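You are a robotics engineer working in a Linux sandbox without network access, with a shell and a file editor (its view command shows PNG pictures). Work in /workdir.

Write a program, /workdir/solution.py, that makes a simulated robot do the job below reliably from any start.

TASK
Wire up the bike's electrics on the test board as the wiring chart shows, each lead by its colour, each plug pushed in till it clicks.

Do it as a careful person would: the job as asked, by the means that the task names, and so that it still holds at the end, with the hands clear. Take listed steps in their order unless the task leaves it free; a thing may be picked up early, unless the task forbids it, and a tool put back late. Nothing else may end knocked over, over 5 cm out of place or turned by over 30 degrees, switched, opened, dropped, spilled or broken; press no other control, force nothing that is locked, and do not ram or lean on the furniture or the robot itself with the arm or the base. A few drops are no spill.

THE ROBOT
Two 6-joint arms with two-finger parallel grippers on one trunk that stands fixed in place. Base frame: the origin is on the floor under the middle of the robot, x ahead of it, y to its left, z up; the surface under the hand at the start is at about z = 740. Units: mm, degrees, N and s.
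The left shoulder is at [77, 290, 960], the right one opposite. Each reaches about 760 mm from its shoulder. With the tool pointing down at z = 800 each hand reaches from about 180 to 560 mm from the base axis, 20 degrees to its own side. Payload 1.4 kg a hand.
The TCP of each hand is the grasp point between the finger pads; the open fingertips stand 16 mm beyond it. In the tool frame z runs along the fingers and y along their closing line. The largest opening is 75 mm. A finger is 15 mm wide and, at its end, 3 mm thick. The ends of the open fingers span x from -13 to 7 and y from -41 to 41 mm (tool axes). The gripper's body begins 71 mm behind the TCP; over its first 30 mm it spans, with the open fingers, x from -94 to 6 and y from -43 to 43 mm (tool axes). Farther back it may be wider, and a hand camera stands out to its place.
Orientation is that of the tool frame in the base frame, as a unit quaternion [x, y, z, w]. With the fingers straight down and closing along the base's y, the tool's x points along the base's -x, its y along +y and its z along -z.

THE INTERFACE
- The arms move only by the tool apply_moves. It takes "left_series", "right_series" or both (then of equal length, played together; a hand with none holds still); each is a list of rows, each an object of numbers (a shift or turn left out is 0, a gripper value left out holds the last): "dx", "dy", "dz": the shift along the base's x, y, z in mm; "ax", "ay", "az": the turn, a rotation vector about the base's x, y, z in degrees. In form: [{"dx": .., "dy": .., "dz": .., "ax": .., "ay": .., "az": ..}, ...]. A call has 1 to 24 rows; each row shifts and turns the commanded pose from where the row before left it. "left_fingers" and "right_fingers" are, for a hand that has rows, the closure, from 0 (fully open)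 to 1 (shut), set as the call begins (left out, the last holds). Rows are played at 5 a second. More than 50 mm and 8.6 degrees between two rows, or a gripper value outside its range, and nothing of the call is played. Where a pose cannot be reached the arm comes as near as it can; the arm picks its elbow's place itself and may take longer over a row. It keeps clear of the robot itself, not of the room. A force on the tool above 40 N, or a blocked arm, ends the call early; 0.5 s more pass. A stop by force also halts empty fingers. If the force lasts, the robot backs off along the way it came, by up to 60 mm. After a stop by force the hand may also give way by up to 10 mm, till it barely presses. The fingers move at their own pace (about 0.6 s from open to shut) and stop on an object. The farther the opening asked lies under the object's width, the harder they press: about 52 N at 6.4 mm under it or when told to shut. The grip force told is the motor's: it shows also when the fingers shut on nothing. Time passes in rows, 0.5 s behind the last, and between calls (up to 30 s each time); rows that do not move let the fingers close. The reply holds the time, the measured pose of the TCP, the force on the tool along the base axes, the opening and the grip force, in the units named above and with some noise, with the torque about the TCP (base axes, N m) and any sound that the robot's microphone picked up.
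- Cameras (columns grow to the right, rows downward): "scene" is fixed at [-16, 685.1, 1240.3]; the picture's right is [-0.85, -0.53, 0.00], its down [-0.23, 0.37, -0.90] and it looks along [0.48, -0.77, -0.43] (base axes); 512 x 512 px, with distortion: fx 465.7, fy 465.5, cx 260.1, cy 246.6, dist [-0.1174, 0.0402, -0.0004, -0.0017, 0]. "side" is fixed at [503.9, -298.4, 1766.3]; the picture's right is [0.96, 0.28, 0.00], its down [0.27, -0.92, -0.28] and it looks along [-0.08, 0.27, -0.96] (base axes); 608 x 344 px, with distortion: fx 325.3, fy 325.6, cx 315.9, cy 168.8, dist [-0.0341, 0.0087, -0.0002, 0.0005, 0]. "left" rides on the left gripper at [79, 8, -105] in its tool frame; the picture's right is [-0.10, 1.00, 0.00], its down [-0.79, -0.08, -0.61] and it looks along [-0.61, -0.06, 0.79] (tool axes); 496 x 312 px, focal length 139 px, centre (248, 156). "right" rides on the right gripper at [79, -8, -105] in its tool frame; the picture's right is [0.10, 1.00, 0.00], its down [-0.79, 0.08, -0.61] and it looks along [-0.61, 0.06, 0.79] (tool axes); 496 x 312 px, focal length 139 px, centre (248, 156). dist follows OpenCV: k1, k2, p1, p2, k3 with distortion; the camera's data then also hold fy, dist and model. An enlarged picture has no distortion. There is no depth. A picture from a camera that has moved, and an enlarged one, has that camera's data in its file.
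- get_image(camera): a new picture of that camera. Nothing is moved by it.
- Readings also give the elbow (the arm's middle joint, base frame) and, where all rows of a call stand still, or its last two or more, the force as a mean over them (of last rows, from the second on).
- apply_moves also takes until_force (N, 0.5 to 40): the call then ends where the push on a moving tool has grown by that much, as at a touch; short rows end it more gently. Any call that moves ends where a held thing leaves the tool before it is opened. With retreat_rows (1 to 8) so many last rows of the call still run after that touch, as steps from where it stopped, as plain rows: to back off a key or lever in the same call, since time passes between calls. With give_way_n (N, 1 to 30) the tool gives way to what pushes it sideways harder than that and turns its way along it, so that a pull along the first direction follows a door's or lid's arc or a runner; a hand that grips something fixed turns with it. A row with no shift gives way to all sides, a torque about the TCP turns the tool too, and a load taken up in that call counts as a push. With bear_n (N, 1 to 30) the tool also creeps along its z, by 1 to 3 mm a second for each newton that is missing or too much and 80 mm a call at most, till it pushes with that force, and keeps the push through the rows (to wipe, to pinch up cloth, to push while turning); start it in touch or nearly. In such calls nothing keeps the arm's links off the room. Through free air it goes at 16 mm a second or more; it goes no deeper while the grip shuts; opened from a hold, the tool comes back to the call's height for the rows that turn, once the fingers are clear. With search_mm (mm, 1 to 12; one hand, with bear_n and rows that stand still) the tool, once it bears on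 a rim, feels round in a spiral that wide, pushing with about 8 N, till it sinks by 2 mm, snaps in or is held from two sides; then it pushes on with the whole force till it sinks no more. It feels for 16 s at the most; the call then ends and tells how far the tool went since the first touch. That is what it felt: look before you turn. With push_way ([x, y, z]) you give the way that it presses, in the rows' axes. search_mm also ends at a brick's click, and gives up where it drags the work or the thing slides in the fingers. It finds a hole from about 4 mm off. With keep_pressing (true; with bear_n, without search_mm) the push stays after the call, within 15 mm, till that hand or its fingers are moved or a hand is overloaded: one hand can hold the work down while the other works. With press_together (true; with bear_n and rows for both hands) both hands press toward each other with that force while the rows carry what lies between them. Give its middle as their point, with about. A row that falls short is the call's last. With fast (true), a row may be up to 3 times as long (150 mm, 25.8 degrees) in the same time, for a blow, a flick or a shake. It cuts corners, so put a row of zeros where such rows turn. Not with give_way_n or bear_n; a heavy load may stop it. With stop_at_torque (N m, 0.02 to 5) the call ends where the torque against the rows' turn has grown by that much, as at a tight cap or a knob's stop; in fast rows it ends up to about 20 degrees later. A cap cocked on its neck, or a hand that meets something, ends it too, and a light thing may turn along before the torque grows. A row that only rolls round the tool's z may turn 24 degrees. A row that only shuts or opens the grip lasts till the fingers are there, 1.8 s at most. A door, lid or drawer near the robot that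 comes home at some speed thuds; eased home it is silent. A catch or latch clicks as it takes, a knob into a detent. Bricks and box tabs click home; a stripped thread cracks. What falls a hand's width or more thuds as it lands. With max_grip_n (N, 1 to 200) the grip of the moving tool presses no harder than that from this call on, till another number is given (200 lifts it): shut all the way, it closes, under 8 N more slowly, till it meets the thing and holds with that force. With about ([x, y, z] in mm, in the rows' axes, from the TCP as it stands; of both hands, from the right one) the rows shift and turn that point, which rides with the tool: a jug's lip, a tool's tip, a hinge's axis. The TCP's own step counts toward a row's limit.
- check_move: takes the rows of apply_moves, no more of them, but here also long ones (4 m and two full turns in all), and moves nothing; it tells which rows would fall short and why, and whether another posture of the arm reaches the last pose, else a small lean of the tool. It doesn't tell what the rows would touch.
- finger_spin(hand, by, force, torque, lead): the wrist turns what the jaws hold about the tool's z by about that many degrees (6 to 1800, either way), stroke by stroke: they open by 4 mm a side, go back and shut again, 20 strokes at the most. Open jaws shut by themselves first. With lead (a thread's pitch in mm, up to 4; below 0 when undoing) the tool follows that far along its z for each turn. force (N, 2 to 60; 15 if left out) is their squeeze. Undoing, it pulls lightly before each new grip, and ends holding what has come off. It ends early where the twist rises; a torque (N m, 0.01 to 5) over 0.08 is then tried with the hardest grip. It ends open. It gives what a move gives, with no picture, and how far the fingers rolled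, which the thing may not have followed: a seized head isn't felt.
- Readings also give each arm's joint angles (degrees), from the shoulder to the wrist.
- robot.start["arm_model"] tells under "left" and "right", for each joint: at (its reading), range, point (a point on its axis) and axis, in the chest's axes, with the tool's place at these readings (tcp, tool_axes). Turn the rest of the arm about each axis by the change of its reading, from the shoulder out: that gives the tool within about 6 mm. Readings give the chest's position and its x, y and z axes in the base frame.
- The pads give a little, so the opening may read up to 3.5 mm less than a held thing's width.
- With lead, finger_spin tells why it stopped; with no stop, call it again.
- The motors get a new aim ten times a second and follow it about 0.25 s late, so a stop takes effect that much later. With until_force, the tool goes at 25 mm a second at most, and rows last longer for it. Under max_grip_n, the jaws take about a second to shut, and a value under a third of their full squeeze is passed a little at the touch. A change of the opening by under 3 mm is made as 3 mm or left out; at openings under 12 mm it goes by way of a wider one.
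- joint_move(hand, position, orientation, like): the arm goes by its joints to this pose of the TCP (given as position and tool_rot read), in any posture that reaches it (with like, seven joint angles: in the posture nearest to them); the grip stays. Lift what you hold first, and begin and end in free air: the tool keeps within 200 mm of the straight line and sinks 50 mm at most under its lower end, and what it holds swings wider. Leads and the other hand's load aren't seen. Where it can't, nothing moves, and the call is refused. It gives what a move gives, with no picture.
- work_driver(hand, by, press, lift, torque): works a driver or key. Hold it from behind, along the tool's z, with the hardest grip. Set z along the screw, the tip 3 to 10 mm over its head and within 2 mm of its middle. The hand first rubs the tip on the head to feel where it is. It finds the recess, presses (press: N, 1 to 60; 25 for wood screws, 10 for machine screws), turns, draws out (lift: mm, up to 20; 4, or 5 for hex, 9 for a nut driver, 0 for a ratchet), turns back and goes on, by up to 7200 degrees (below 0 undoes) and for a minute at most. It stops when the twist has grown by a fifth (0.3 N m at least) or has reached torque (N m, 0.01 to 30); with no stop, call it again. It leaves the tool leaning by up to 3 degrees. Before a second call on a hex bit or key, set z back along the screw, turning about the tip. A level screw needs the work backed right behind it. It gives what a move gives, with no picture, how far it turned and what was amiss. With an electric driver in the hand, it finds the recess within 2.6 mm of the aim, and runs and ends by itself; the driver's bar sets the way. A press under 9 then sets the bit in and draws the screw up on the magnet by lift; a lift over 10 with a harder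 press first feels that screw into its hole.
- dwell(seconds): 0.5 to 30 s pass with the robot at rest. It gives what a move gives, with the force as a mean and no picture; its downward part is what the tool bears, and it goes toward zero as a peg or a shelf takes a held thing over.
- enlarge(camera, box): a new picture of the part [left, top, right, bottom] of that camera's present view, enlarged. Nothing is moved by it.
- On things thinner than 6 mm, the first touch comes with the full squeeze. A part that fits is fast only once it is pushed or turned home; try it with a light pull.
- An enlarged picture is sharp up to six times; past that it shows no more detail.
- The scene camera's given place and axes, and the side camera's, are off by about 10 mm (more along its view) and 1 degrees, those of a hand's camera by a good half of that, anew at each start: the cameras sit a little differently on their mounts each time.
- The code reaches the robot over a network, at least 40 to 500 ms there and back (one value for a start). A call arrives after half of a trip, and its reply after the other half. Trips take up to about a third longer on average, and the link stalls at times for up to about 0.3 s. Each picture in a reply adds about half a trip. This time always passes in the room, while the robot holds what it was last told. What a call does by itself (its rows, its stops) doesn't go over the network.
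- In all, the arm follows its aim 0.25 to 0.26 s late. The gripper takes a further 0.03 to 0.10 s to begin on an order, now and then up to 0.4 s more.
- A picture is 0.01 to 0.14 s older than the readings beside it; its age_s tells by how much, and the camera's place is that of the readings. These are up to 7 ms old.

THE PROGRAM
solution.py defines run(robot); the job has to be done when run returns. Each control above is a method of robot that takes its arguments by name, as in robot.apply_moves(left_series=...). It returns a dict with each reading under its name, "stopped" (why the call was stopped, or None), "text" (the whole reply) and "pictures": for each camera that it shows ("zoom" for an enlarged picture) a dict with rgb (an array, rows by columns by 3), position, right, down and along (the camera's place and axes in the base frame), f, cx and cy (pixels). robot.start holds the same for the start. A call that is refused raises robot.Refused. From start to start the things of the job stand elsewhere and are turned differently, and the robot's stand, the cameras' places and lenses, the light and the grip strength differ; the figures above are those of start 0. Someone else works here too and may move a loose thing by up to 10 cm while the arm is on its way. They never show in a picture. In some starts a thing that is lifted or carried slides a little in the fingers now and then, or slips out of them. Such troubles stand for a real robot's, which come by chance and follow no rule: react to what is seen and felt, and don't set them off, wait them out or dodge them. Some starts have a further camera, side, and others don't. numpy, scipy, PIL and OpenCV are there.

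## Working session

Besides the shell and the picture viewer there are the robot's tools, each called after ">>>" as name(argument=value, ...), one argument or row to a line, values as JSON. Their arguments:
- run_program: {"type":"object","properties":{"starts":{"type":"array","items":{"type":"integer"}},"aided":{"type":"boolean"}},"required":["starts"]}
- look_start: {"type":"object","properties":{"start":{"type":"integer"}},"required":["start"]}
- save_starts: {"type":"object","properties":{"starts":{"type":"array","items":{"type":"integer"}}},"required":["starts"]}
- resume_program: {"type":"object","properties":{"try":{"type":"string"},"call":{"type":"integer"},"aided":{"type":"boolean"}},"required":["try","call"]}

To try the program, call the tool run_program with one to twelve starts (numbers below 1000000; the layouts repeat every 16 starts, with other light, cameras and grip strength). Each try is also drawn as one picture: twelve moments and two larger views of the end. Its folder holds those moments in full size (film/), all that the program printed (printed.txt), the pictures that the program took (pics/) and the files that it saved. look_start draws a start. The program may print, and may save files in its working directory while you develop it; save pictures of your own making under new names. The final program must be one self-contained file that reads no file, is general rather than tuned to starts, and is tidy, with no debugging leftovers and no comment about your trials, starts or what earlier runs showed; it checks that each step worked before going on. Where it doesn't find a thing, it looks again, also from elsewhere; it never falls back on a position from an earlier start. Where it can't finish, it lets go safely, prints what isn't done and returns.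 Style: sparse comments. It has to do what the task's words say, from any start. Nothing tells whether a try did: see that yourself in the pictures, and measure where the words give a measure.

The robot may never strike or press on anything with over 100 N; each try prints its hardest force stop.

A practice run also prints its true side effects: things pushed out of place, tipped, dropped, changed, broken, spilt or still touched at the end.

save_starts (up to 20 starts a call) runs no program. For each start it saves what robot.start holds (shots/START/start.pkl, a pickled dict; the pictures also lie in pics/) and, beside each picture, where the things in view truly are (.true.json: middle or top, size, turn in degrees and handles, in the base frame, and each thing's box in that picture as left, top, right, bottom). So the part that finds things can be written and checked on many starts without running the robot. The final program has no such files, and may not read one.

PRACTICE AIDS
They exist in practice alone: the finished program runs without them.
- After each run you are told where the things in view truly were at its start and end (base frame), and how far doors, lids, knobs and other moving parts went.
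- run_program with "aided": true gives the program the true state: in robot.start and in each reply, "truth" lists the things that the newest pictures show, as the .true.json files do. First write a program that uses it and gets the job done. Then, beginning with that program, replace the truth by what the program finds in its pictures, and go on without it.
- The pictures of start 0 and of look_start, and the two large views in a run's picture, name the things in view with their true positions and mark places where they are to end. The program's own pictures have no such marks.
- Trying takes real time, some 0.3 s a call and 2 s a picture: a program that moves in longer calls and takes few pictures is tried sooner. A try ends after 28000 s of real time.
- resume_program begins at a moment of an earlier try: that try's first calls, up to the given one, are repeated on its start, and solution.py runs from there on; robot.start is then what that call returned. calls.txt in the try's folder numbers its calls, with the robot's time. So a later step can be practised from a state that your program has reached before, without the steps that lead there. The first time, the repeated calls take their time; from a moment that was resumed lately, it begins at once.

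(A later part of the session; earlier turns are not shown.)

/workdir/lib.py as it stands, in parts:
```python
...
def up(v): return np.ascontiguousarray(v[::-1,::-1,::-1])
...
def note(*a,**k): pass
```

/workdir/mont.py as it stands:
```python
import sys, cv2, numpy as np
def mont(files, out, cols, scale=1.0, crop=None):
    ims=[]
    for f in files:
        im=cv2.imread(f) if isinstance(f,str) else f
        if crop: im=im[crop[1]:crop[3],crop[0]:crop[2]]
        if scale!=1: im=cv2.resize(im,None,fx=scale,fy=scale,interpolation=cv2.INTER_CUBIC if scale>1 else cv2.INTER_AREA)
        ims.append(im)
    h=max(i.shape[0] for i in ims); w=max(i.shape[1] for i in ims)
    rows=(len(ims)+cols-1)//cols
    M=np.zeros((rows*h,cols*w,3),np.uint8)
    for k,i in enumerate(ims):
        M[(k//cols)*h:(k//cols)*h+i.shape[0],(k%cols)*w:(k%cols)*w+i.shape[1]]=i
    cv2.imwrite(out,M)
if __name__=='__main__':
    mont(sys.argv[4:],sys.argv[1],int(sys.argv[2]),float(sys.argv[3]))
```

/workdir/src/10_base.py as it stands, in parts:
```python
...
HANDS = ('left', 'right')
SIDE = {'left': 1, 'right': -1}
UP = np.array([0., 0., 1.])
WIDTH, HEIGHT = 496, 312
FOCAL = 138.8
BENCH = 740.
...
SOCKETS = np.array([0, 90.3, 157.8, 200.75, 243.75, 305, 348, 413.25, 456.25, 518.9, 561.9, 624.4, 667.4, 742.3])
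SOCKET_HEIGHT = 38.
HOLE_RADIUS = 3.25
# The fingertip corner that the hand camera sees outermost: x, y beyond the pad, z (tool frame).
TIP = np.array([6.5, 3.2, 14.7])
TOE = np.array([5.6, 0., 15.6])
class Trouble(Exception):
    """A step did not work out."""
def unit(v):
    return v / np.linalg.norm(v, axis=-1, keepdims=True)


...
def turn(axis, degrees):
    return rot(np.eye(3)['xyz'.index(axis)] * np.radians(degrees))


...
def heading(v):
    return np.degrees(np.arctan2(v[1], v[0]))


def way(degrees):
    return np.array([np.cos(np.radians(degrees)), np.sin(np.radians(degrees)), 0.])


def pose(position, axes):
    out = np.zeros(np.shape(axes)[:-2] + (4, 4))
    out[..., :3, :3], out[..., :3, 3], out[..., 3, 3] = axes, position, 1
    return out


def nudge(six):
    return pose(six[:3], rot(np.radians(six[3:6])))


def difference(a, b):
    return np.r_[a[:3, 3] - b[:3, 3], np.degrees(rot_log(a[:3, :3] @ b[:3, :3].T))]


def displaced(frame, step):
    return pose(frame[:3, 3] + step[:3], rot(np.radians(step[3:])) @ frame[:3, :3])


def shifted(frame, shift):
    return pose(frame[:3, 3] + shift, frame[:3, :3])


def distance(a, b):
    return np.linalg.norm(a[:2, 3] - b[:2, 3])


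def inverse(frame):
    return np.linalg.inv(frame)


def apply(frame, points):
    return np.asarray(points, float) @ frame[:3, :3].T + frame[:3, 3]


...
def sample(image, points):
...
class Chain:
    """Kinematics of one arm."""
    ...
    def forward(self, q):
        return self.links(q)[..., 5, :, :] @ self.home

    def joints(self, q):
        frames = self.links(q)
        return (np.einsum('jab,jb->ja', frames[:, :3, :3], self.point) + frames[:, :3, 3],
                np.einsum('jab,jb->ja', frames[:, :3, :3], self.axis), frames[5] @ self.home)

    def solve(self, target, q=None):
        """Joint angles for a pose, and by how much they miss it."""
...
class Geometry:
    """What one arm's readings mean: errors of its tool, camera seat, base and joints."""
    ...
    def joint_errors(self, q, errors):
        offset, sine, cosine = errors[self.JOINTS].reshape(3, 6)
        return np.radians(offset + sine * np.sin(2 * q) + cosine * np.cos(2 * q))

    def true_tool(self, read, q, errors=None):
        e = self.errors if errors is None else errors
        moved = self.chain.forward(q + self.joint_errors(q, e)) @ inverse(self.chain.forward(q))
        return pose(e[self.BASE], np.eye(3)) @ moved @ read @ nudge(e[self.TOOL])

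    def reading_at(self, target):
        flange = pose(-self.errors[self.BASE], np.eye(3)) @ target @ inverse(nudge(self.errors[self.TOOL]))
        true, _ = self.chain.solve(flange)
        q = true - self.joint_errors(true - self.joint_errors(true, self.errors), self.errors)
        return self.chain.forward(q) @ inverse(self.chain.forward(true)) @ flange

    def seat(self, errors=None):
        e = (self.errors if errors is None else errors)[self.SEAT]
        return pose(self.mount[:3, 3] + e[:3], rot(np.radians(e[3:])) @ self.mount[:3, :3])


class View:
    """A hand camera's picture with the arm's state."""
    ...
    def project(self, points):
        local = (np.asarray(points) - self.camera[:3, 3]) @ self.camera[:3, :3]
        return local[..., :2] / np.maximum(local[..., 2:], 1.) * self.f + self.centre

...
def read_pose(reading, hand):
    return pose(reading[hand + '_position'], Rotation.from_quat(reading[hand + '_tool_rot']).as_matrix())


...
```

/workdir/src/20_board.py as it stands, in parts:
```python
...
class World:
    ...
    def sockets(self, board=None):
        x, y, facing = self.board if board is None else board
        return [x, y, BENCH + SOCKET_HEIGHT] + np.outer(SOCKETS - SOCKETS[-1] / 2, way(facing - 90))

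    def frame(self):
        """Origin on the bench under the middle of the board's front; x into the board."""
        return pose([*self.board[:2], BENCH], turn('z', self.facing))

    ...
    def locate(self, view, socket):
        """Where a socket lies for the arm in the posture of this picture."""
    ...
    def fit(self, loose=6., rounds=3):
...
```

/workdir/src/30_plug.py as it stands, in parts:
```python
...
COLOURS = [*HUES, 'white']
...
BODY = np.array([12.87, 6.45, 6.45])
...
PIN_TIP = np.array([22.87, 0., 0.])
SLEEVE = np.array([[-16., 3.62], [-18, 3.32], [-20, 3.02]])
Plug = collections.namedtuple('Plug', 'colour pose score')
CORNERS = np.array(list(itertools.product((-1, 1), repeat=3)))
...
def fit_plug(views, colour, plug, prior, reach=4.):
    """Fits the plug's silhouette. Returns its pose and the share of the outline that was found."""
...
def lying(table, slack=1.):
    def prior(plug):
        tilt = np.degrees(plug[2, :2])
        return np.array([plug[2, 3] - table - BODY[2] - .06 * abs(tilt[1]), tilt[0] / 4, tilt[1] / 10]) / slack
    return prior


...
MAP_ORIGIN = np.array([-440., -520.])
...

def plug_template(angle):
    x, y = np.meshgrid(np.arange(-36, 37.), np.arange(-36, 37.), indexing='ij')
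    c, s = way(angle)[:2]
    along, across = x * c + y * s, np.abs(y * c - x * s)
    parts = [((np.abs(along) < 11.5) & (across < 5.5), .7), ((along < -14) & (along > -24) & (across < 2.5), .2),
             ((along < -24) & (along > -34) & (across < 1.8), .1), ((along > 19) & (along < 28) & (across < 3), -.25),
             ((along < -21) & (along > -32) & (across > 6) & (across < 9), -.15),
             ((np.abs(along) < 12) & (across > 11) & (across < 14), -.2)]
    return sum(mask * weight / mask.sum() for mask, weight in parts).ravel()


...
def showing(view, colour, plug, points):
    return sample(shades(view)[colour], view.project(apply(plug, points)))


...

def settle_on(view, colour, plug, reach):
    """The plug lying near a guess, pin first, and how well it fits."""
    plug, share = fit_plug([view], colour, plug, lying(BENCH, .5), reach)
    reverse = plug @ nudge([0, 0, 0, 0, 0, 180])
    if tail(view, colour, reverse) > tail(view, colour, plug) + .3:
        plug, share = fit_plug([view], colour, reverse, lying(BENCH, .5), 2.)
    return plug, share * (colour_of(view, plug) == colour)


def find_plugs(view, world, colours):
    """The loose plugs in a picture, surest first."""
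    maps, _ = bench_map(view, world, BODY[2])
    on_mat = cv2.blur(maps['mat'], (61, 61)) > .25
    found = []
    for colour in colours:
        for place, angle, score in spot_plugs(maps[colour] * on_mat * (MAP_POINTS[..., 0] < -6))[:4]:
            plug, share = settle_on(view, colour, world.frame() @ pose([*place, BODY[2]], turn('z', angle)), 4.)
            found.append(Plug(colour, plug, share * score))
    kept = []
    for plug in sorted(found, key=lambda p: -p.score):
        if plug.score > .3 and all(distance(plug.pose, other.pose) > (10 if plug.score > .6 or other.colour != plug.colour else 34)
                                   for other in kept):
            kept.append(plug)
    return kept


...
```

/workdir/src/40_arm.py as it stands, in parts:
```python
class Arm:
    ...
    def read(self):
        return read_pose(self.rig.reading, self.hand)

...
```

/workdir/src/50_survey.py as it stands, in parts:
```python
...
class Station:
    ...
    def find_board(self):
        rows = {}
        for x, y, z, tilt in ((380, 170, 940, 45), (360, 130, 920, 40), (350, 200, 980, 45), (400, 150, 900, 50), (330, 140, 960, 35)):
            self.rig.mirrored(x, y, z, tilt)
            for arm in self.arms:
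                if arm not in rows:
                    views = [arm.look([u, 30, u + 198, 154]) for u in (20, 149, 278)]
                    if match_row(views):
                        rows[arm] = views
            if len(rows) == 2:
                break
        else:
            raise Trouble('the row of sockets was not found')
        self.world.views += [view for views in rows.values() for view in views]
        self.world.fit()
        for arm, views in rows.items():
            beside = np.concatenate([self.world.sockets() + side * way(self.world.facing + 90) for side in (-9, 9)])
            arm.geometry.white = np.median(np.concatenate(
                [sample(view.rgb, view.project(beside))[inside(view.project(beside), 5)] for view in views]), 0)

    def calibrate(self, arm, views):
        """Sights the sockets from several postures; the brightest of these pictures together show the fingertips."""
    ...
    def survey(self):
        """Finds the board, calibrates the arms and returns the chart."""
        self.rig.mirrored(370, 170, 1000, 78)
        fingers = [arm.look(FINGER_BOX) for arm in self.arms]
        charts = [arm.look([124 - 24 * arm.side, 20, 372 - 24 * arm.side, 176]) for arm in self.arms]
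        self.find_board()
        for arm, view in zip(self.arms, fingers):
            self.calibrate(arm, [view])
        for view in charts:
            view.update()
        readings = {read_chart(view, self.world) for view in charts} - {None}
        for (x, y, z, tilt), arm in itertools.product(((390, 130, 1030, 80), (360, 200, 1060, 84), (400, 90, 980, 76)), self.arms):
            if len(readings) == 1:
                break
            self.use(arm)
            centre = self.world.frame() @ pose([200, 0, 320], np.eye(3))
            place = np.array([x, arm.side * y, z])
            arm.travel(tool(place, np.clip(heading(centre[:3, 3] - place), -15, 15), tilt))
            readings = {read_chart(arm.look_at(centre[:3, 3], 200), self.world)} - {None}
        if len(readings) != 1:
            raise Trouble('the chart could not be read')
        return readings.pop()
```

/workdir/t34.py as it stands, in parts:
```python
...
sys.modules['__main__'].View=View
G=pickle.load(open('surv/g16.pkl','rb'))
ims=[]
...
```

View /workdir/v/a.png

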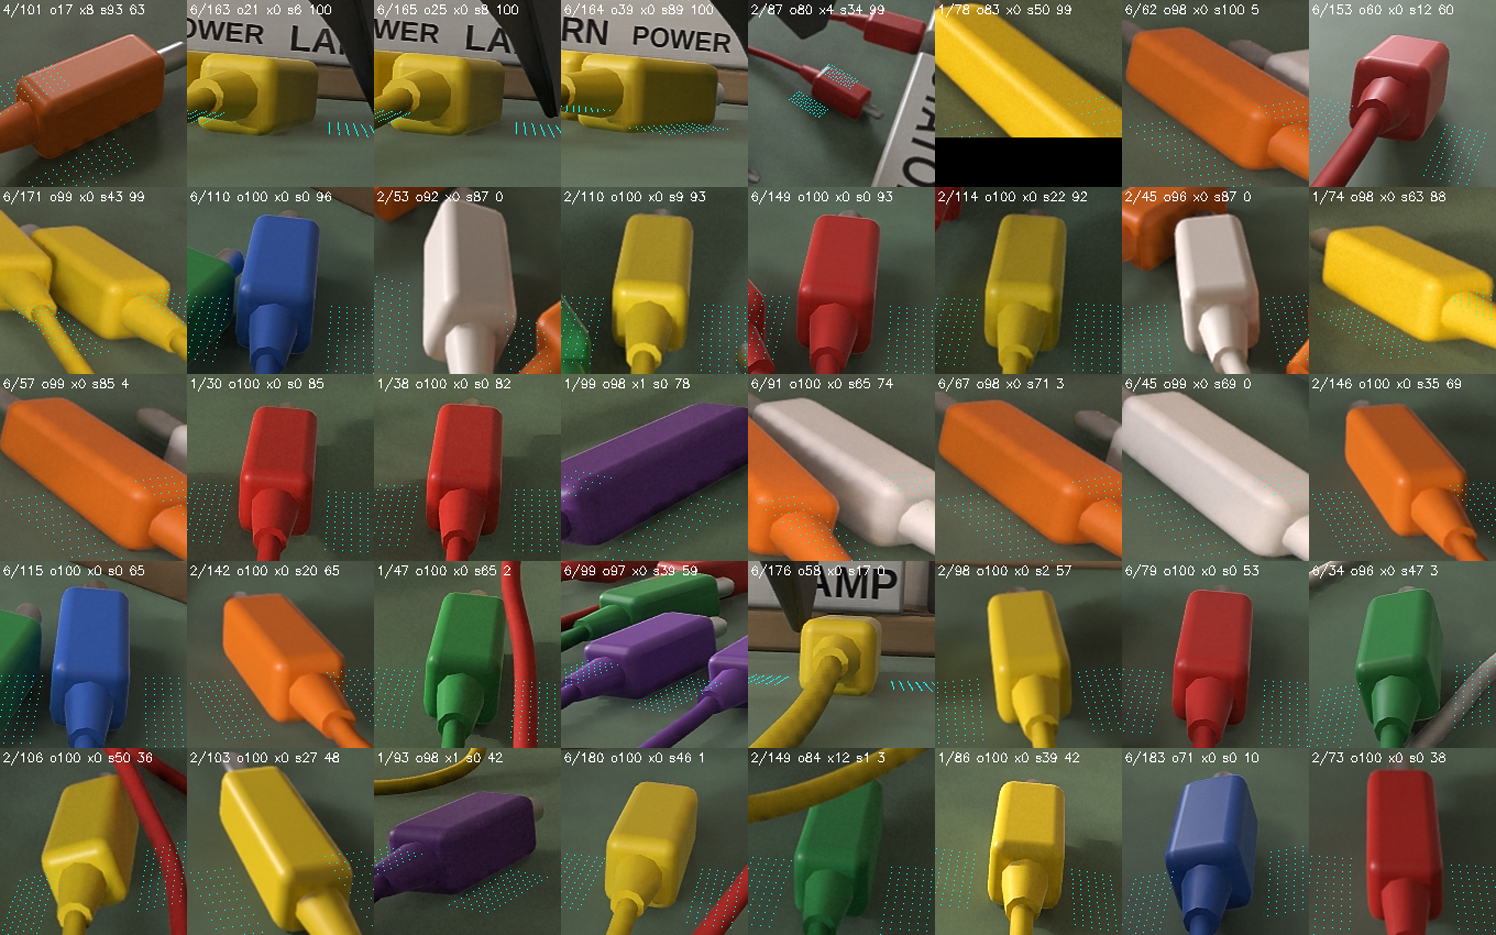

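```bash
cd /workdir && python3 - <<'E'
s=open('src/30_plug.py').read()
s=s.replace('''Plug = collections.namedtuple('Plug', 'colour pose score')''','''Plug = collections.namedtuple('Plug', 'colour pose score crowding', defaults=(0.,))''')
s=s.replace('''def settle_on(view''','''def patch(xs, ys, z):
    return np.array([[x, y, z] for x in xs for y in ys], float)


def crowding(view, colour, plug):
    """How much of other plugs and cords lies on the plug or where the fingers come down; above 1 it is too much."""
    hull = cv2.convexHull(view.project(apply(plug, np.r_[CORNERS * BODY, CORNERS * [0, 4, 4] - [26, 0, 0]])).astype(np.float32))
    top = np.r_[patch(np.arange(-11, 9, 1.5), (-3.5, -1.2, 1.2, 3.5), 6.4), patch(np.arange(-25, -14, 1.5), (-1, 1), 3)]
    shares = [max(showing(view, other, plug, top).mean() / (2 if other == 'white' else 1) for other in COLOURS if other != colour) / .08]
    for sign in (-1, 1):
        side = patch(np.arange(-16, 1, 1.5), sign * np.arange(9., 17.5, 1.5), -4)
        apart = [cv2.pointPolygonTest(hull, tuple(map(float, pixel)), True) < -1.5 for pixel in view.project(apply(plug, side))]
        shares.append(np.max([showing(view, other, plug, side) * (apart if other == colour else 1) for other in COLOURS], 0).mean() / .15)
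    return max(shares)


def settle_on(view''')
s=s.replace('''            kept.append(plug)
    return kept
''','''            kept.append(plug._replace(crowding=crowding(view, plug.colour, plug.pose)))
    return kept
''')
open('src/30_plug.py','w').write(s)
E
cat > t35.py <<'E'
from lib import *
G=pickle.load(open('surv/g16.pkl','rb'))
rows=[]
for d in G:
    if d['kind']=='close' and d['data']['share']>.45:
        v=d['view']; p=d['data']['plug']; c=d['colour']
        k=crowding(v,c,p)
        im=cv2.resize(v.rgb,None,fx=.6,fy=.6,interpolation=cv2.INTER_AREA)
        ctr=(v.project(p[:3,3])*.6).astype(int); im=np.pad(im,((100,100),(100,100),(0,0)))[ctr[1]+30:ctr[1]+170,ctr[0]+30:ctr[0]+170]
        im=up(im); cv2.putText(im,'%s%d %.1f'%(d['run'][-1]+'/',d['pic'],k),(2,12),0,.45,(255,255,255),1)
        rows.append((k,im))
rows.sort(key=lambda r:-r[0]); print(len(rows),np.round([r[0] for r in rows],1))
mont([r[1] for r in rows[:30]],'v/a.png',10,1)
E
python3 t35.py
```

```text
103 [6.6 6.4 4.7 4.5 3.9 3.5 3.5 3.4 3.4 3.3 2.8 2.8 2.5 2.3 2.  1.8 1.6 1.5 1.4 1.3 1.2 1.  0.9 0.9 0.7 0.7 0.6 0.4 0.4 0.3 0.3 0.2 0.2 0.2 0.2 0.2 0.2 0.1 0.1 0.1 0.1 0.1 0.1 0.  0.  0.  0.  0.  0.  0.  0.  0.  0.  0.
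 0.  0.  0.  0.  0.  0.  0.  0.  0.  0.  0.  0.  0.  0.  0.  0.  0.  0.  0.  0.  0.  0.  0.  0.  0.  0.  0.  0.  0.  0.  0.  0.  0.  0.  0.  0.  0.  0.  0.  0.  0.  0.  0.  0.  0.  0.  0.  0.  0. ]
```

View /workdir/v/a.png

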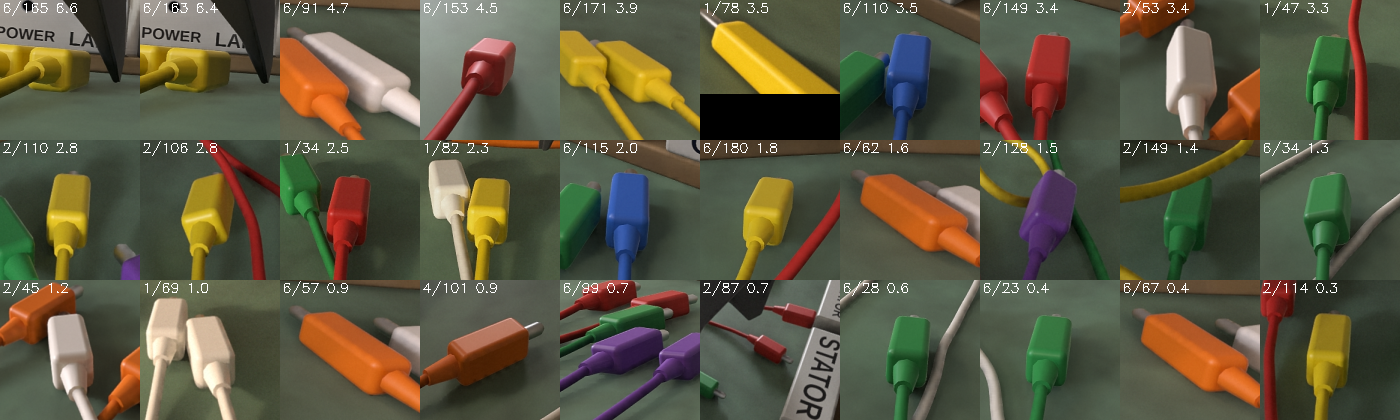

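```bash
cd /workdir && mkdir -p old && cp -r src old/src_016 && cat > src/40_arm.py <<'E'


class Arm:
    """One arm, moved in terms of where its tool truly is."""
    STIFFNESS = np.array([80, 80, 80, 15, 10, 10.])
    THICKNESS = 66.

    def __init__(self, rig, hand):
        self.rig, self.hand, self.side = rig, hand, SIDE[hand]
        self.geometry = Geometry(rig.reading, hand)
        self.chain = self.geometry.chain
        self.aim = self.read

    @property
    def read(self):
        return read_pose(self.rig.reading, self.hand)

    @property
    def q(self):
        return np.radians(self.rig.reading[self.hand + '_joint angles'])[Chain.JOINTS]

    @property
    def tool(self):
        return self.geometry.true_tool(self.read, self.q)

    @property
    def opening(self):
        return self.rig.reading[self.hand + '_grip_width']

    def reaches(self, *targets):
        for target in targets:
            true, miss = self.chain.solve(self.geometry.flange(target))
            q = true - self.geometry.joint_errors(true, self.geometry.errors)
            slack = min((q - self.chain.range[:, 0]).min(), (self.chain.range[:, 1] - q).min())
            if miss > 1 or slack < .1 or self.chain.joints(true)[0][2:, 1].min() < self.rig.wall + self.THICKNESS:
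                return False
        return True

    def within_reach(self, target):
        """The pose itself, or one nearer to the place in front of the shoulder."""
        inward = ([330, self.chain.point[0, 1], target[2, 3]] - target[:3, 3]) / 16
        return next((near for near in (shifted(target, k * inward) for k in range(17)) if self.reaches(near)), target)

    def aloft(self, hook, place):
        """The pose that has a point of the tool at a place: the higher that is, the more level the fingers."""
        rise = np.clip((place[2] - BENCH - 50) / 410, 0, 1)
        hand = tool([0, 0, 0], heading(place - self.chain.point[0]) * min(3 * rise, 1), 35 + 53 * rise)
        return shifted(hand, place - hand[:3, :3] @ hook)

    def look(self, box):
        picture = self.rig.robot.enlarge(camera=self.hand, box=[int(b) for b in box])['pictures']['zoom']
        return View(picture, self.geometry, self.rig.reading)

    def look_at(self, points, margin):
        """An enlarged picture that holds the points with a margin in millimetres."""
        local = apply(inverse(self.tool @ self.geometry.seat()), np.reshape(points, (-1, 3)))
        depth = np.maximum(local[:, 2:], 20)
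        pixels = local[:, :2] / depth * FOCAL + [WIDTH / 2, HEIGHT / 2]
        low, high = (pixels - margin * FOCAL / depth).min(0), (pixels + margin * FOCAL / depth).max(0)
        size = np.array([WIDTH, HEIGHT]) * np.clip(((high - low) / [WIDTH, HEIGHT]).max(), .17, 1)
        corner = np.clip((low + high - size) / 2, 0, [WIDTH, HEIGHT] - size)
        return self.look(np.r_[corner, corner + size].round())

    def move(self, *targets, **options):
        self.rig.play({self: [self.geometry.reading_at(t) for t in targets]}, **options)

    def travel(self, target, **options):
        """Goes there over plugs and cords."""
        ends = [self.tool, target] if distance(self.tool, target) > 30 else []
        self.move(*[shifted(end, UP * (BENCH + 80 - end[2, 3])) for end in ends if end[2, 3] < BENCH + 80], target, **options)

    def sweep(self, targets):
        """Passes through the poses, gathering and losing speed over one swing of a hanging lead."""
        path = [self.aim] + [self.geometry.reading_at(t) for t in targets]
        gaps = np.array([difference(b, a) for a, b in zip(path, path[1:])])
        ends = np.r_[0, np.cumsum(np.maximum(np.linalg.norm(gaps[:, :3], axis=1) / 46, np.linalg.norm(gaps[:, 3:], axis=1) / 8) + 1e-6)]
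        count = int(max(min(1.5 * ends[-1] + 7, 24), ends[-1] + 7.5, 13))
        speed = np.minimum(np.minimum(np.arange(count), np.arange(count)[::-1]) + .5, 6.3)
        places = np.interp(np.cumsum(speed) / speed.sum() * ends[-1], ends, np.arange(len(ends)))
        legs = np.minimum(places.astype(int), len(gaps) - 1)
        self.rig.play({self: [displaced(path[k], gaps[k] * (t - k)) for k, t in zip(legs, places)]}, pace=49, still=0)

    def glide(self, target, **options):
        """A short step from free air that keeps what has been learnt about sag and friction."""
        self.rig.play({self: [displaced(self.aim, difference(self.geometry.reading_at(target), self.read))]}, **options)

    def settle(self, target, within=1., tries=2):
        for _ in range(tries):
            gap = difference(target, self.tool)
            if np.linalg.norm(gap[:3]) < within and np.linalg.norm(gap[3:]) < 1.5 * within:
                break
            self.glide(target)

    def grip(self, opening):
        self.rig.play({self: []}, still=4, opening=opening)

    def push(self, start, point, direction, forces, advances):
        """Presses a point of the tool straight along a direction, in spite of the soft wrist. Tells if it clicked."""
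        path = []
        for force, advance in zip(forces, advances):
            base = shifted(start, advance * direction)
            q, _ = self.chain.solve(base, self.q)
            points, axes, now = self.chain.joints(q)
            torque = np.cross(axes, apply(now, point) - points) @ direction * force / 1000
            path.append(self.chain.forward(q + torque / self.STIFFNESS) @ inverse(now) @ base)
        self.rig.send({self: rows_through([self.aim] + path, 49) + [np.zeros(6)] * 2})
        return 'snap' in self.rig.heard and 'pop' not in self.rig.heard


def rows_through(path, pace):
    rows = []
    for start, end in zip(path, path[1:]):
        gap = difference(end, start)
        count = int(max(np.linalg.norm(gap[:3]) / pace, np.linalg.norm(gap[3:]) / 8.3)) + 1
        rows += [gap / count] * count
    return rows


class Rig:
    """The robot's two arms and its latest reading."""

    def __init__(self, robot):
        self.robot, self.reading = robot, robot.start
        self.arms = [Arm(self, hand) for hand in HANDS]
        self.wall, self.heard, self.popped = -np.inf, '', False

    def send(self, steps, **options):
        """Plays rows. Returns why they were cut short, if they were."""
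        self.heard = ''
        for first in range(0, max(len(rows) for rows in steps.values()), 24):
            part = {arm: rows[first:first + 24] for arm, rows in steps.items()}
            series = {arm.hand + '_series': [dict(zip(('dx', 'dy', 'dz', 'ax', 'ay', 'az'), map(float, row))) for row in rows]
                      for arm, rows in part.items()}
            try:
                self.reading = self.robot.apply_moves(**series, **options)
            except self.robot.Refused as refusal:
                raise Trouble(str(refusal))
            self.heard += str(self.reading.get('heard'))
            self.popped |= 'pop' in self.heard
            hitch = self.reading['stopped'] or next((key for key in self.reading if 'out of reach' in key), None)
            for arm, rows in part.items():
                for row in rows:
                    arm.aim = displaced(arm.aim, row)
                if hitch:
                    arm.aim = arm.read
            if hitch:
                return hitch
        return None

    def play(self, paths, pace=40., still=1, opening=None):
        """Leads the arms through the poses, given as readings."""
        steps = {arm: rows_through([arm.aim] + path, pace) for arm, path in paths.items()}
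        total = max(len(rows) for rows in steps.values()) + still
        fingers = {} if opening is None else {arm.hand + '_fingers': 1 - opening / 75 for arm in paths}
        hitch = self.send({arm: rows + [np.zeros(6)] * (total - len(rows)) for arm, rows in steps.items()}, **fingers)
        for arm in paths:
            if np.linalg.norm(difference(arm.aim, arm.read)[:3]) > 40:
                arm.aim, hitch = arm.read, f'the {arm.hand} arm did not follow'
        if hitch:
            raise Trouble(hitch)

    def mirrored(self, x, y, z, tilt):
        self.play({arm: [arm.geometry.reading_at(tool([x, arm.side * y, z], 0, tilt))] for arm in self.arms}, opening=75)
E
python3 - <<'E'
s=open('src/10_base.py').read()
s=s.replace('''    def reading_at(self, target):
        flange = pose(-self.errors[self.BASE], np.eye(3)) @ target @ inverse(nudge(self.errors[self.TOOL]))
''','''    def flange(self, target):
        return pose(-self.errors[self.BASE], np.eye(3)) @ target @ inverse(nudge(self.errors[self.TOOL]))

    def reading_at(self, target):
        flange = self.flange(target)
''')
s=s.replace('''HOLE_RADIUS = 3.25
''','''HOLE_RADIUS = 3.25
WALL_GAP = 85.
''')
open('src/10_base.py','w').write(s)
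s=open('src/50_survey.py').read()
s=s.replace('''        self.world.fit()
        for arm, views in rows.items():''','''        self.world.fit()
        for arm, views in rows.items():''')
s=s.replace('''            self.calibrate(arm, [view])
''','''            self.calibrate(arm, [view])
        self.rig.wall = self.world.sockets()[-1, 1] - WALL_GAP
''')
open('src/50_survey.py','w').write(s)
s=open('src/30_plug.py').read()
s=s.replace('''def plug_template(angle):''','''def on_map(layer, points):
    """A bench map's values at points given in the board's frame."""
    return sample(layer, (np.asarray(points)[..., :2] - MAP_ORIGIN + .5)[..., ::-1])


def follow_cord(layer, point, angle, step=6.):
    """Places and headings along a cord in a bench map, a step apart."""
    trail = []
    for _ in range(int(CORD / step)):
        angles = angle + np.arange(-40, 41, 4.)
        rays = point + np.array([way(a) for a in angles])[:, None] * np.arange(3., 24, 2)[:, None]
        support = on_map(layer, rays) @ np.linspace(1.5, .5, rays.shape[1]) / rays.shape[1] * np.cos(np.radians(angles - angle)) ** 2
        if support.max() < .2:
            break
        angle = angles[support.argmax()]
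        point = point + step * way(angle)
        trail.append(pose(point, turn('z', angle)))
    return trail


def plug_template(angle):''')
s=s.replace('''SLEEVE =''','''TAIL = np.array([-23., 0., 0.])
CORD = 390.
SLEEVE =''')
open('src/30_plug.py','w').write(s)
E
cat > src/60_hand.py <<'E'


TILT, BITE, OPENING, HOVER = 35., -8.5, 25., 45.
SOCKET_BOX = [168, 85, 328, 186]
# Points of the fingers' front edges, the gripper's body and its camera (tool frame).
GRIPPER = np.array([[x, side * y, z] for side in (-1, 1) for x, y, z in
                    ((6, 16, 16), (-7, 16, 16), (-25, 20, -2), (-50, 28, -27), (-94, 43, -71), (6, 43, -71), (-94, 45, -110), (95, 25, -110))])
# What hangs from the fingers: the point of the tool that it hangs from, and its length down to the pin.
Load = collections.namedtuple('Load', 'hook length')


def over(thing, height=0., bite=BITE, tilt=TILT):
    """The tool's pose with its toes beside a plug or cord on the bench."""
    hand = tool([0, 0, 0], heading(thing[:3, 0]), tilt)
    return shifted(hand, np.r_[apply(thing, [bite, 0, 0])[:2], BENCH + height] - hand[:3, :3] @ TOE)


LYING = pose([0, 0, BENCH + BODY[2]], np.eye(3))
HELD = inverse(over(LYING)) @ LYING
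WHOLE_LEAD = Load(apply(HELD, TAIL - [7, 0, 0]), CORD + 38)


class Hands(Station):
    """Takes plugs and cords up, lays them down and plugs them in."""

    def __init__(self, robot):
        super().__init__(robot)
        self.filled = set()
        self.held = None

    def clear(self, hand):
        x, y, z = apply(inverse(self.world.frame()) @ hand, GRIPPER).T
        return not (((x > -12) & (z < 18)) | ((x > -4) & (z < 58)) | ((x > 22) & (z < 200)) | (y < 15 - SOCKETS[-1] / 2 - WALL_GAP)).any()

    def can_take(self, arm, thing, **grasp):
        return self.clear(over(thing, **grasp)) and arm.reaches(over(thing, **grasp), over(thing, HOVER + 25, **grasp))

    def facing(self, hole, gap, held):
        """The tool's pose with the held plug's pin that far in front of a hole."""
        tip = pose(hole - gap * way(self.world.facing), turn('z', self.world.facing))
        return tip @ pose(-PIN_TIP, np.eye(3)) @ inverse(held)

    def serves(self, arm, socket):
        hole = self.world.sockets()[socket]
        return arm.reaches(self.facing(hole, -35, HELD), shifted(self.facing(hole, 60, HELD), 35 * UP))

    def recognise(self, arm, colour, plug):
        """Looks closely at a plug from above it."""
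        view = arm.look_at(plug[:3, 3], 32)
        seen, share = settle_on(view, colour, plug, 7.)
        if share < .7:
            others = [(p.pose, p.score) for p in find_plugs(view, self.world, [colour]) if distance(p.pose, plug) < 40]
            seen, share = max(others + [(seen, share)], key=lambda pair: pair[1])
        note('close', colour=colour, plug=seen, share=share, moved=difference(seen, plug), crowding=crowding(view, colour, seen))
        if share < .45:
            raise Trouble(f'no {colour} plug there')
        return Plug(colour, seen, share, crowding(view, colour, seen))

    def hover(self, arm, plug):
        for _ in range(3):
            arm.travel(over(plug.pose, HOVER), opening=OPENING, still=2)
            before, plug = plug, self.recognise(arm, plug.colour, plug.pose)
            change = difference(plug.pose, before.pose)
            if not self.can_take(arm, plug.pose):
                break
            if np.linalg.norm(change[:2]) < 15 and abs(change[5]) < 15:
                return plug
        raise Trouble(f'the {plug.colour} plug lies otherwise than expected')

    def touch_down(self, arm, colour, plug):
        """Sets the toes on the bench beside a plug. Returns its pose and whether it lies flat."""
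        arm.move(over(plug, 18), pace=15)
        for _ in range(3):
            arm.settle(over(plug, 18), 1.5)
            free = arm.aim
            arm.glide(over(plug, -6), pace=4, still=2)
            toe = apply(arm.tool, TOE)[2]
            view = arm.look_at(apply(arm.tool, HELD[:3, 3]), 22)
            seen, share = fit_plug([view], colour, plug, lying(toe, 3.), 5.)
            pitch, rise = np.degrees(seen[2, 0]) + .8, seen[2, 3] - BODY[2] - .5 - toe
            flat = abs(pitch) < 3 and abs(rise) < 2
            if flat:
                seen, share = fit_plug([view], colour, seen, lying(toe, .15), 3.)
            off = (over(seen)[:3, 3] - arm.tool[:3, 3]) @ plug[:3, :3]
            note('touch', colour=colour, toe=toe - BENCH, pitch=pitch, rise=rise, share=share, off=off, plug=seen)
            if share < .4 or toe > BENCH + 6.5 or rise < -5.5:
                break
            if flat and abs(toe - BENCH) < 3.2:
                self.world.touches.append((arm.geometry, arm.read, arm.q))
            if -4 < off[0] < 3.5 and abs(off[1]) < 4.5:
                return seen, flat or (abs(pitch) < 8 and abs(rise) < 3)
            plug = seen
            self.rig.play({arm: [free]}, pace=12)
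        raise Trouble(f'the fingers did not get down beside the {colour} plug')

    def pick(self, arm, plug, tolerance):
        """Takes a plug. Tells whether that hold will do for plugging in."""
        plug = self.hover(arm, plug)
        if plug.crowding > tolerance:
            raise Trouble(f'something lies on or beside the {plug.colour} plug')
        seen, firm = self.touch_down(arm, plug.colour, plug.pose)
        arm.grip(0)
        note('shut', opening=arm.opening)
        if not 10.5 < arm.opening < 13.6:
            raise Trouble(f'the fingers did not close on the {plug.colour} plug alone')
        held = inverse(arm.tool) @ seen
        self.held = pose(held[:3, 3] * [1, 0, 1], turn('y', np.degrees(np.arctan2(-held[2, 0], held[0, 0]))) @ turn('x', 180))
        self.held = pose(held[:3, 3] * [1, 0, 1], turn('y', np.degrees(np.arctan2(-held[2, 0], held[0, 0]))))
        arm.move(shifted(arm.tool, 30 * UP - 10 * seen[:3, 0]), pace=15, still=0)
        self.still_holds(arm)
        return firm

    def pinch(self, arm, colour, cord, tilt):
        """Takes a cord where it lies on the bench."""
        arm.travel(over(cord, HOVER, 0, tilt), opening=OPENING - 3, still=2)
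        view = arm.look_at(cord[:3, 3], 32)
        across = np.arange(-14, 14.1, .5)
        line = showing(view, colour, cord, patch((-4, 0, 4), across, 0)).reshape(3, -1).mean(0)
        line = ndimage.uniform_filter1d(line, 7) * (1 - (across / 30) ** 2)
        note('cord', colour=colour, cord=cord, best=line.max(), shift=across[line.argmax()])
        if line.max() < .4:
            raise Trouble(f'no {colour} cord there')
        cord = cord @ pose([0, across[line.argmax()], 0], np.eye(3))
        arm.move(over(cord, 16, 0, tilt), pace=15)
        arm.settle(over(cord, 16, 0, tilt), 1.5)
        arm.glide(over(cord, -5, 0, tilt), pace=4, still=2)
        arm.grip(0)
        shut = arm.opening
        arm.move(shifted(arm.tool, 25 * UP), pace=12, still=0)
        note('shut', opening=shut, lifted=arm.opening)
        if not .6 < arm.opening < 5:
            raise Trouble(f'the fingers did not close on the {colour} cord alone')

    def still_holds(self, arm):
        if not 10.5 < arm.opening < 13.6:
            self.held = None
            raise Trouble('the plug slipped from the fingers')

    def let_go(self, arm):
        back = -unit(arm.tool[:3, 2] * [1, 1, 0] + 1e-6)
        self.held = None
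        arm.grip(max(OPENING, arm.opening + 8))
        arm.move(shifted(arm.tool, 20 * UP + 4 * back), shifted(arm.tool, 50 * UP + 10 * back), pace=15, still=0)

    def lay_down(self, arm, spot):
        target = spot @ inverse(self.held)
        target = shifted(target, UP * max(0, BENCH - apply(target, TOE)[2]))
        arm.travel(shifted(target, 35 * UP - 25 * spot[:3, 0]), pace=25, still=0)
        arm.move(shifted(target, 8 * UP), pace=12)
        arm.glide(shifted(target, -2 * UP), pace=4)
        self.let_go(arm)

    def landing(self, arm, load, spot):
        """The way that lays a hanging plug on a spot, pin toward the board, and its cord behind it."""
        foot, back = apply(spot, PIN_TIP + [8, 0, -BODY[2]]), -way(self.world.facing)
        run = min(load.length - 35, 170, foot[0] - 290)
        steps = [(-12, 55), (0, 0)] + [(k * (run + 10), -k * run) for k in (.5, 1)]
        return [arm.aloft(load.hook, foot + far * back + (load.length + high) * UP) for far, high in steps]

    def hoist(self, arm, load, foot, spot):
        """Lifts a load clear of all other cords, straight above its foot, and lands it on a spot."""
        start = apply(arm.tool, load.hook)
        top = np.array([np.clip(foot[0], 340, self.world.board[0] - 60), foot[1], BENCH + load.length + 55])
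        arm.sweep([arm.within_reach(arm.aloft(load.hook, start + k * (top - start))) for k in (.3, .55, .8, 1)])
        note('hoisted', opening=arm.opening, hook=apply(arm.tool, load.hook), hand=arm.hand)
        if self.held is not None:
            self.still_holds(arm)
        path = self.landing(arm, load, spot)
        arm.sweep(path[:1])
        note('hanging', opening=arm.opening, hook=apply(arm.tool, load.hook), hand=arm.hand)
        arm.sweep(path[1:])
        note('landed', opening=arm.opening, spot=spot, hand=arm.hand)
        if self.held is not None:
            self.still_holds(arm)

    def sight(self, arm, socket):
        """Brings the held plug before a socket and returns where that is."""
        hole = self.world.sockets()[socket]
        arm.travel(shifted(self.facing(hole, 60, self.held), 25 * UP), pace=25, still=0)
        arm.move(self.facing(hole, 30, self.held), pace=15)
        self.still_holds(arm)
        arm.settle(self.facing(hole, 28, self.held), tries=1)
        view = arm.look(SOCKET_BOX)
        self.world.sight(view, 6, self.filled)
        self.world.fit()
        note('sight', socket=socket, holes=list(view.holes), shift=self.world.locate(view, socket) - hole, held=self.held)
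        return self.world.locate(view, socket)

    def plug_in(self, arm, socket):
        """Feels the held plug into a socket and pushes it home. Tells if it clicked."""
        hole, held = self.sight(arm, socket), self.held
        pin, ahead = apply(held, PIN_TIP), way(self.world.facing)

        def depth():
            return (apply(arm.tool, pin) - hole) @ ahead

        for number, (left, up) in enumerate(((0, 0), (0, 2), (0, -2), (2, 0), (-2, 0), (0, 4))):
            aim = hole + left * way(self.world.facing + 90) + up * UP
            arm.move(self.facing(aim, 12, held), pace=10)
            arm.settle(self.facing(aim, 11, held))
            trace = []
            for gap in (7.5, 4.5, 1.5, -1.5):
                arm.glide(self.facing(aim, gap, held))
                trace.append((apply(arm.tool, pin) - hole) @ self.world.frame()[:3, :3])
            forces = np.array([1, 2, 4, 6, 8, 10])
            clicked = arm.push(arm.aim, pin, ahead, forces, .4 * forces + np.minimum(forces, 2.5))
            trace.append((apply(arm.tool, pin) - hole) @ self.world.frame()[:3, :3])
            probe, load = depth(), 10
            for peak in (29, 33, 36):
                if not clicked and depth() > ((2.3 if number == 0 else .5) if load else 4):
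                    up_ramp, down_ramp = np.r_[np.linspace(load + 2.5, peak, 8), peak, peak], np.linspace(peak - 3.5, 0, 8)
                    forces = np.r_[up_ramp, down_ramp]
                    clicked = arm.push(arm.read, pin, ahead, forces, .4 * (forces - load) + np.r_[2 + 0 * up_ramp, 4 + 0 * down_ramp])
                    trace.append((apply(arm.tool, pin) - hole) @ self.world.frame()[:3, :3])
                    load = 0
            note('try', socket=socket, aim=(left, up), trace=trace, clicked=clicked, stopped=self.rig.reading['stopped'])
            if clicked:
                self.filled.add(socket)
                self.let_go(arm)
                return True
            self.still_holds(arm)
            if probe < -3:
                break
        arm.move(self.facing(hole, 25, held), pace=10)
        return False
E
python3 - <<'E'
s=open('/workdir/src/60_hand.py').read()
s=s.replace("""        self.held = pose(held[:3, 3] * [1, 0, 1], turn('y', np.degrees(np.arctan2(-held[2, 0], held[0, 0]))) @ turn('x', 180))
""","")
open('/workdir/src/60_hand.py','w').write(s)
E
python3 -c "
from lib import *
print(HELD); h=HELD; print(turn('y', np.degrees(np.arctan2(-h[2, 0], h[0, 0]))))"
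```

```text
[[-0.82  0.   -0.57 -5.06]
 [ 0.    1.    0.    0.  ]
 [ 0.57  0.   -0.82 15.19]
 [ 0.    0.    0.    1.  ]]
[[-0.82  0.   -0.57]
 [ 0.    1.    0.  ]
 [ 0.57  0.   -0.82]]
```

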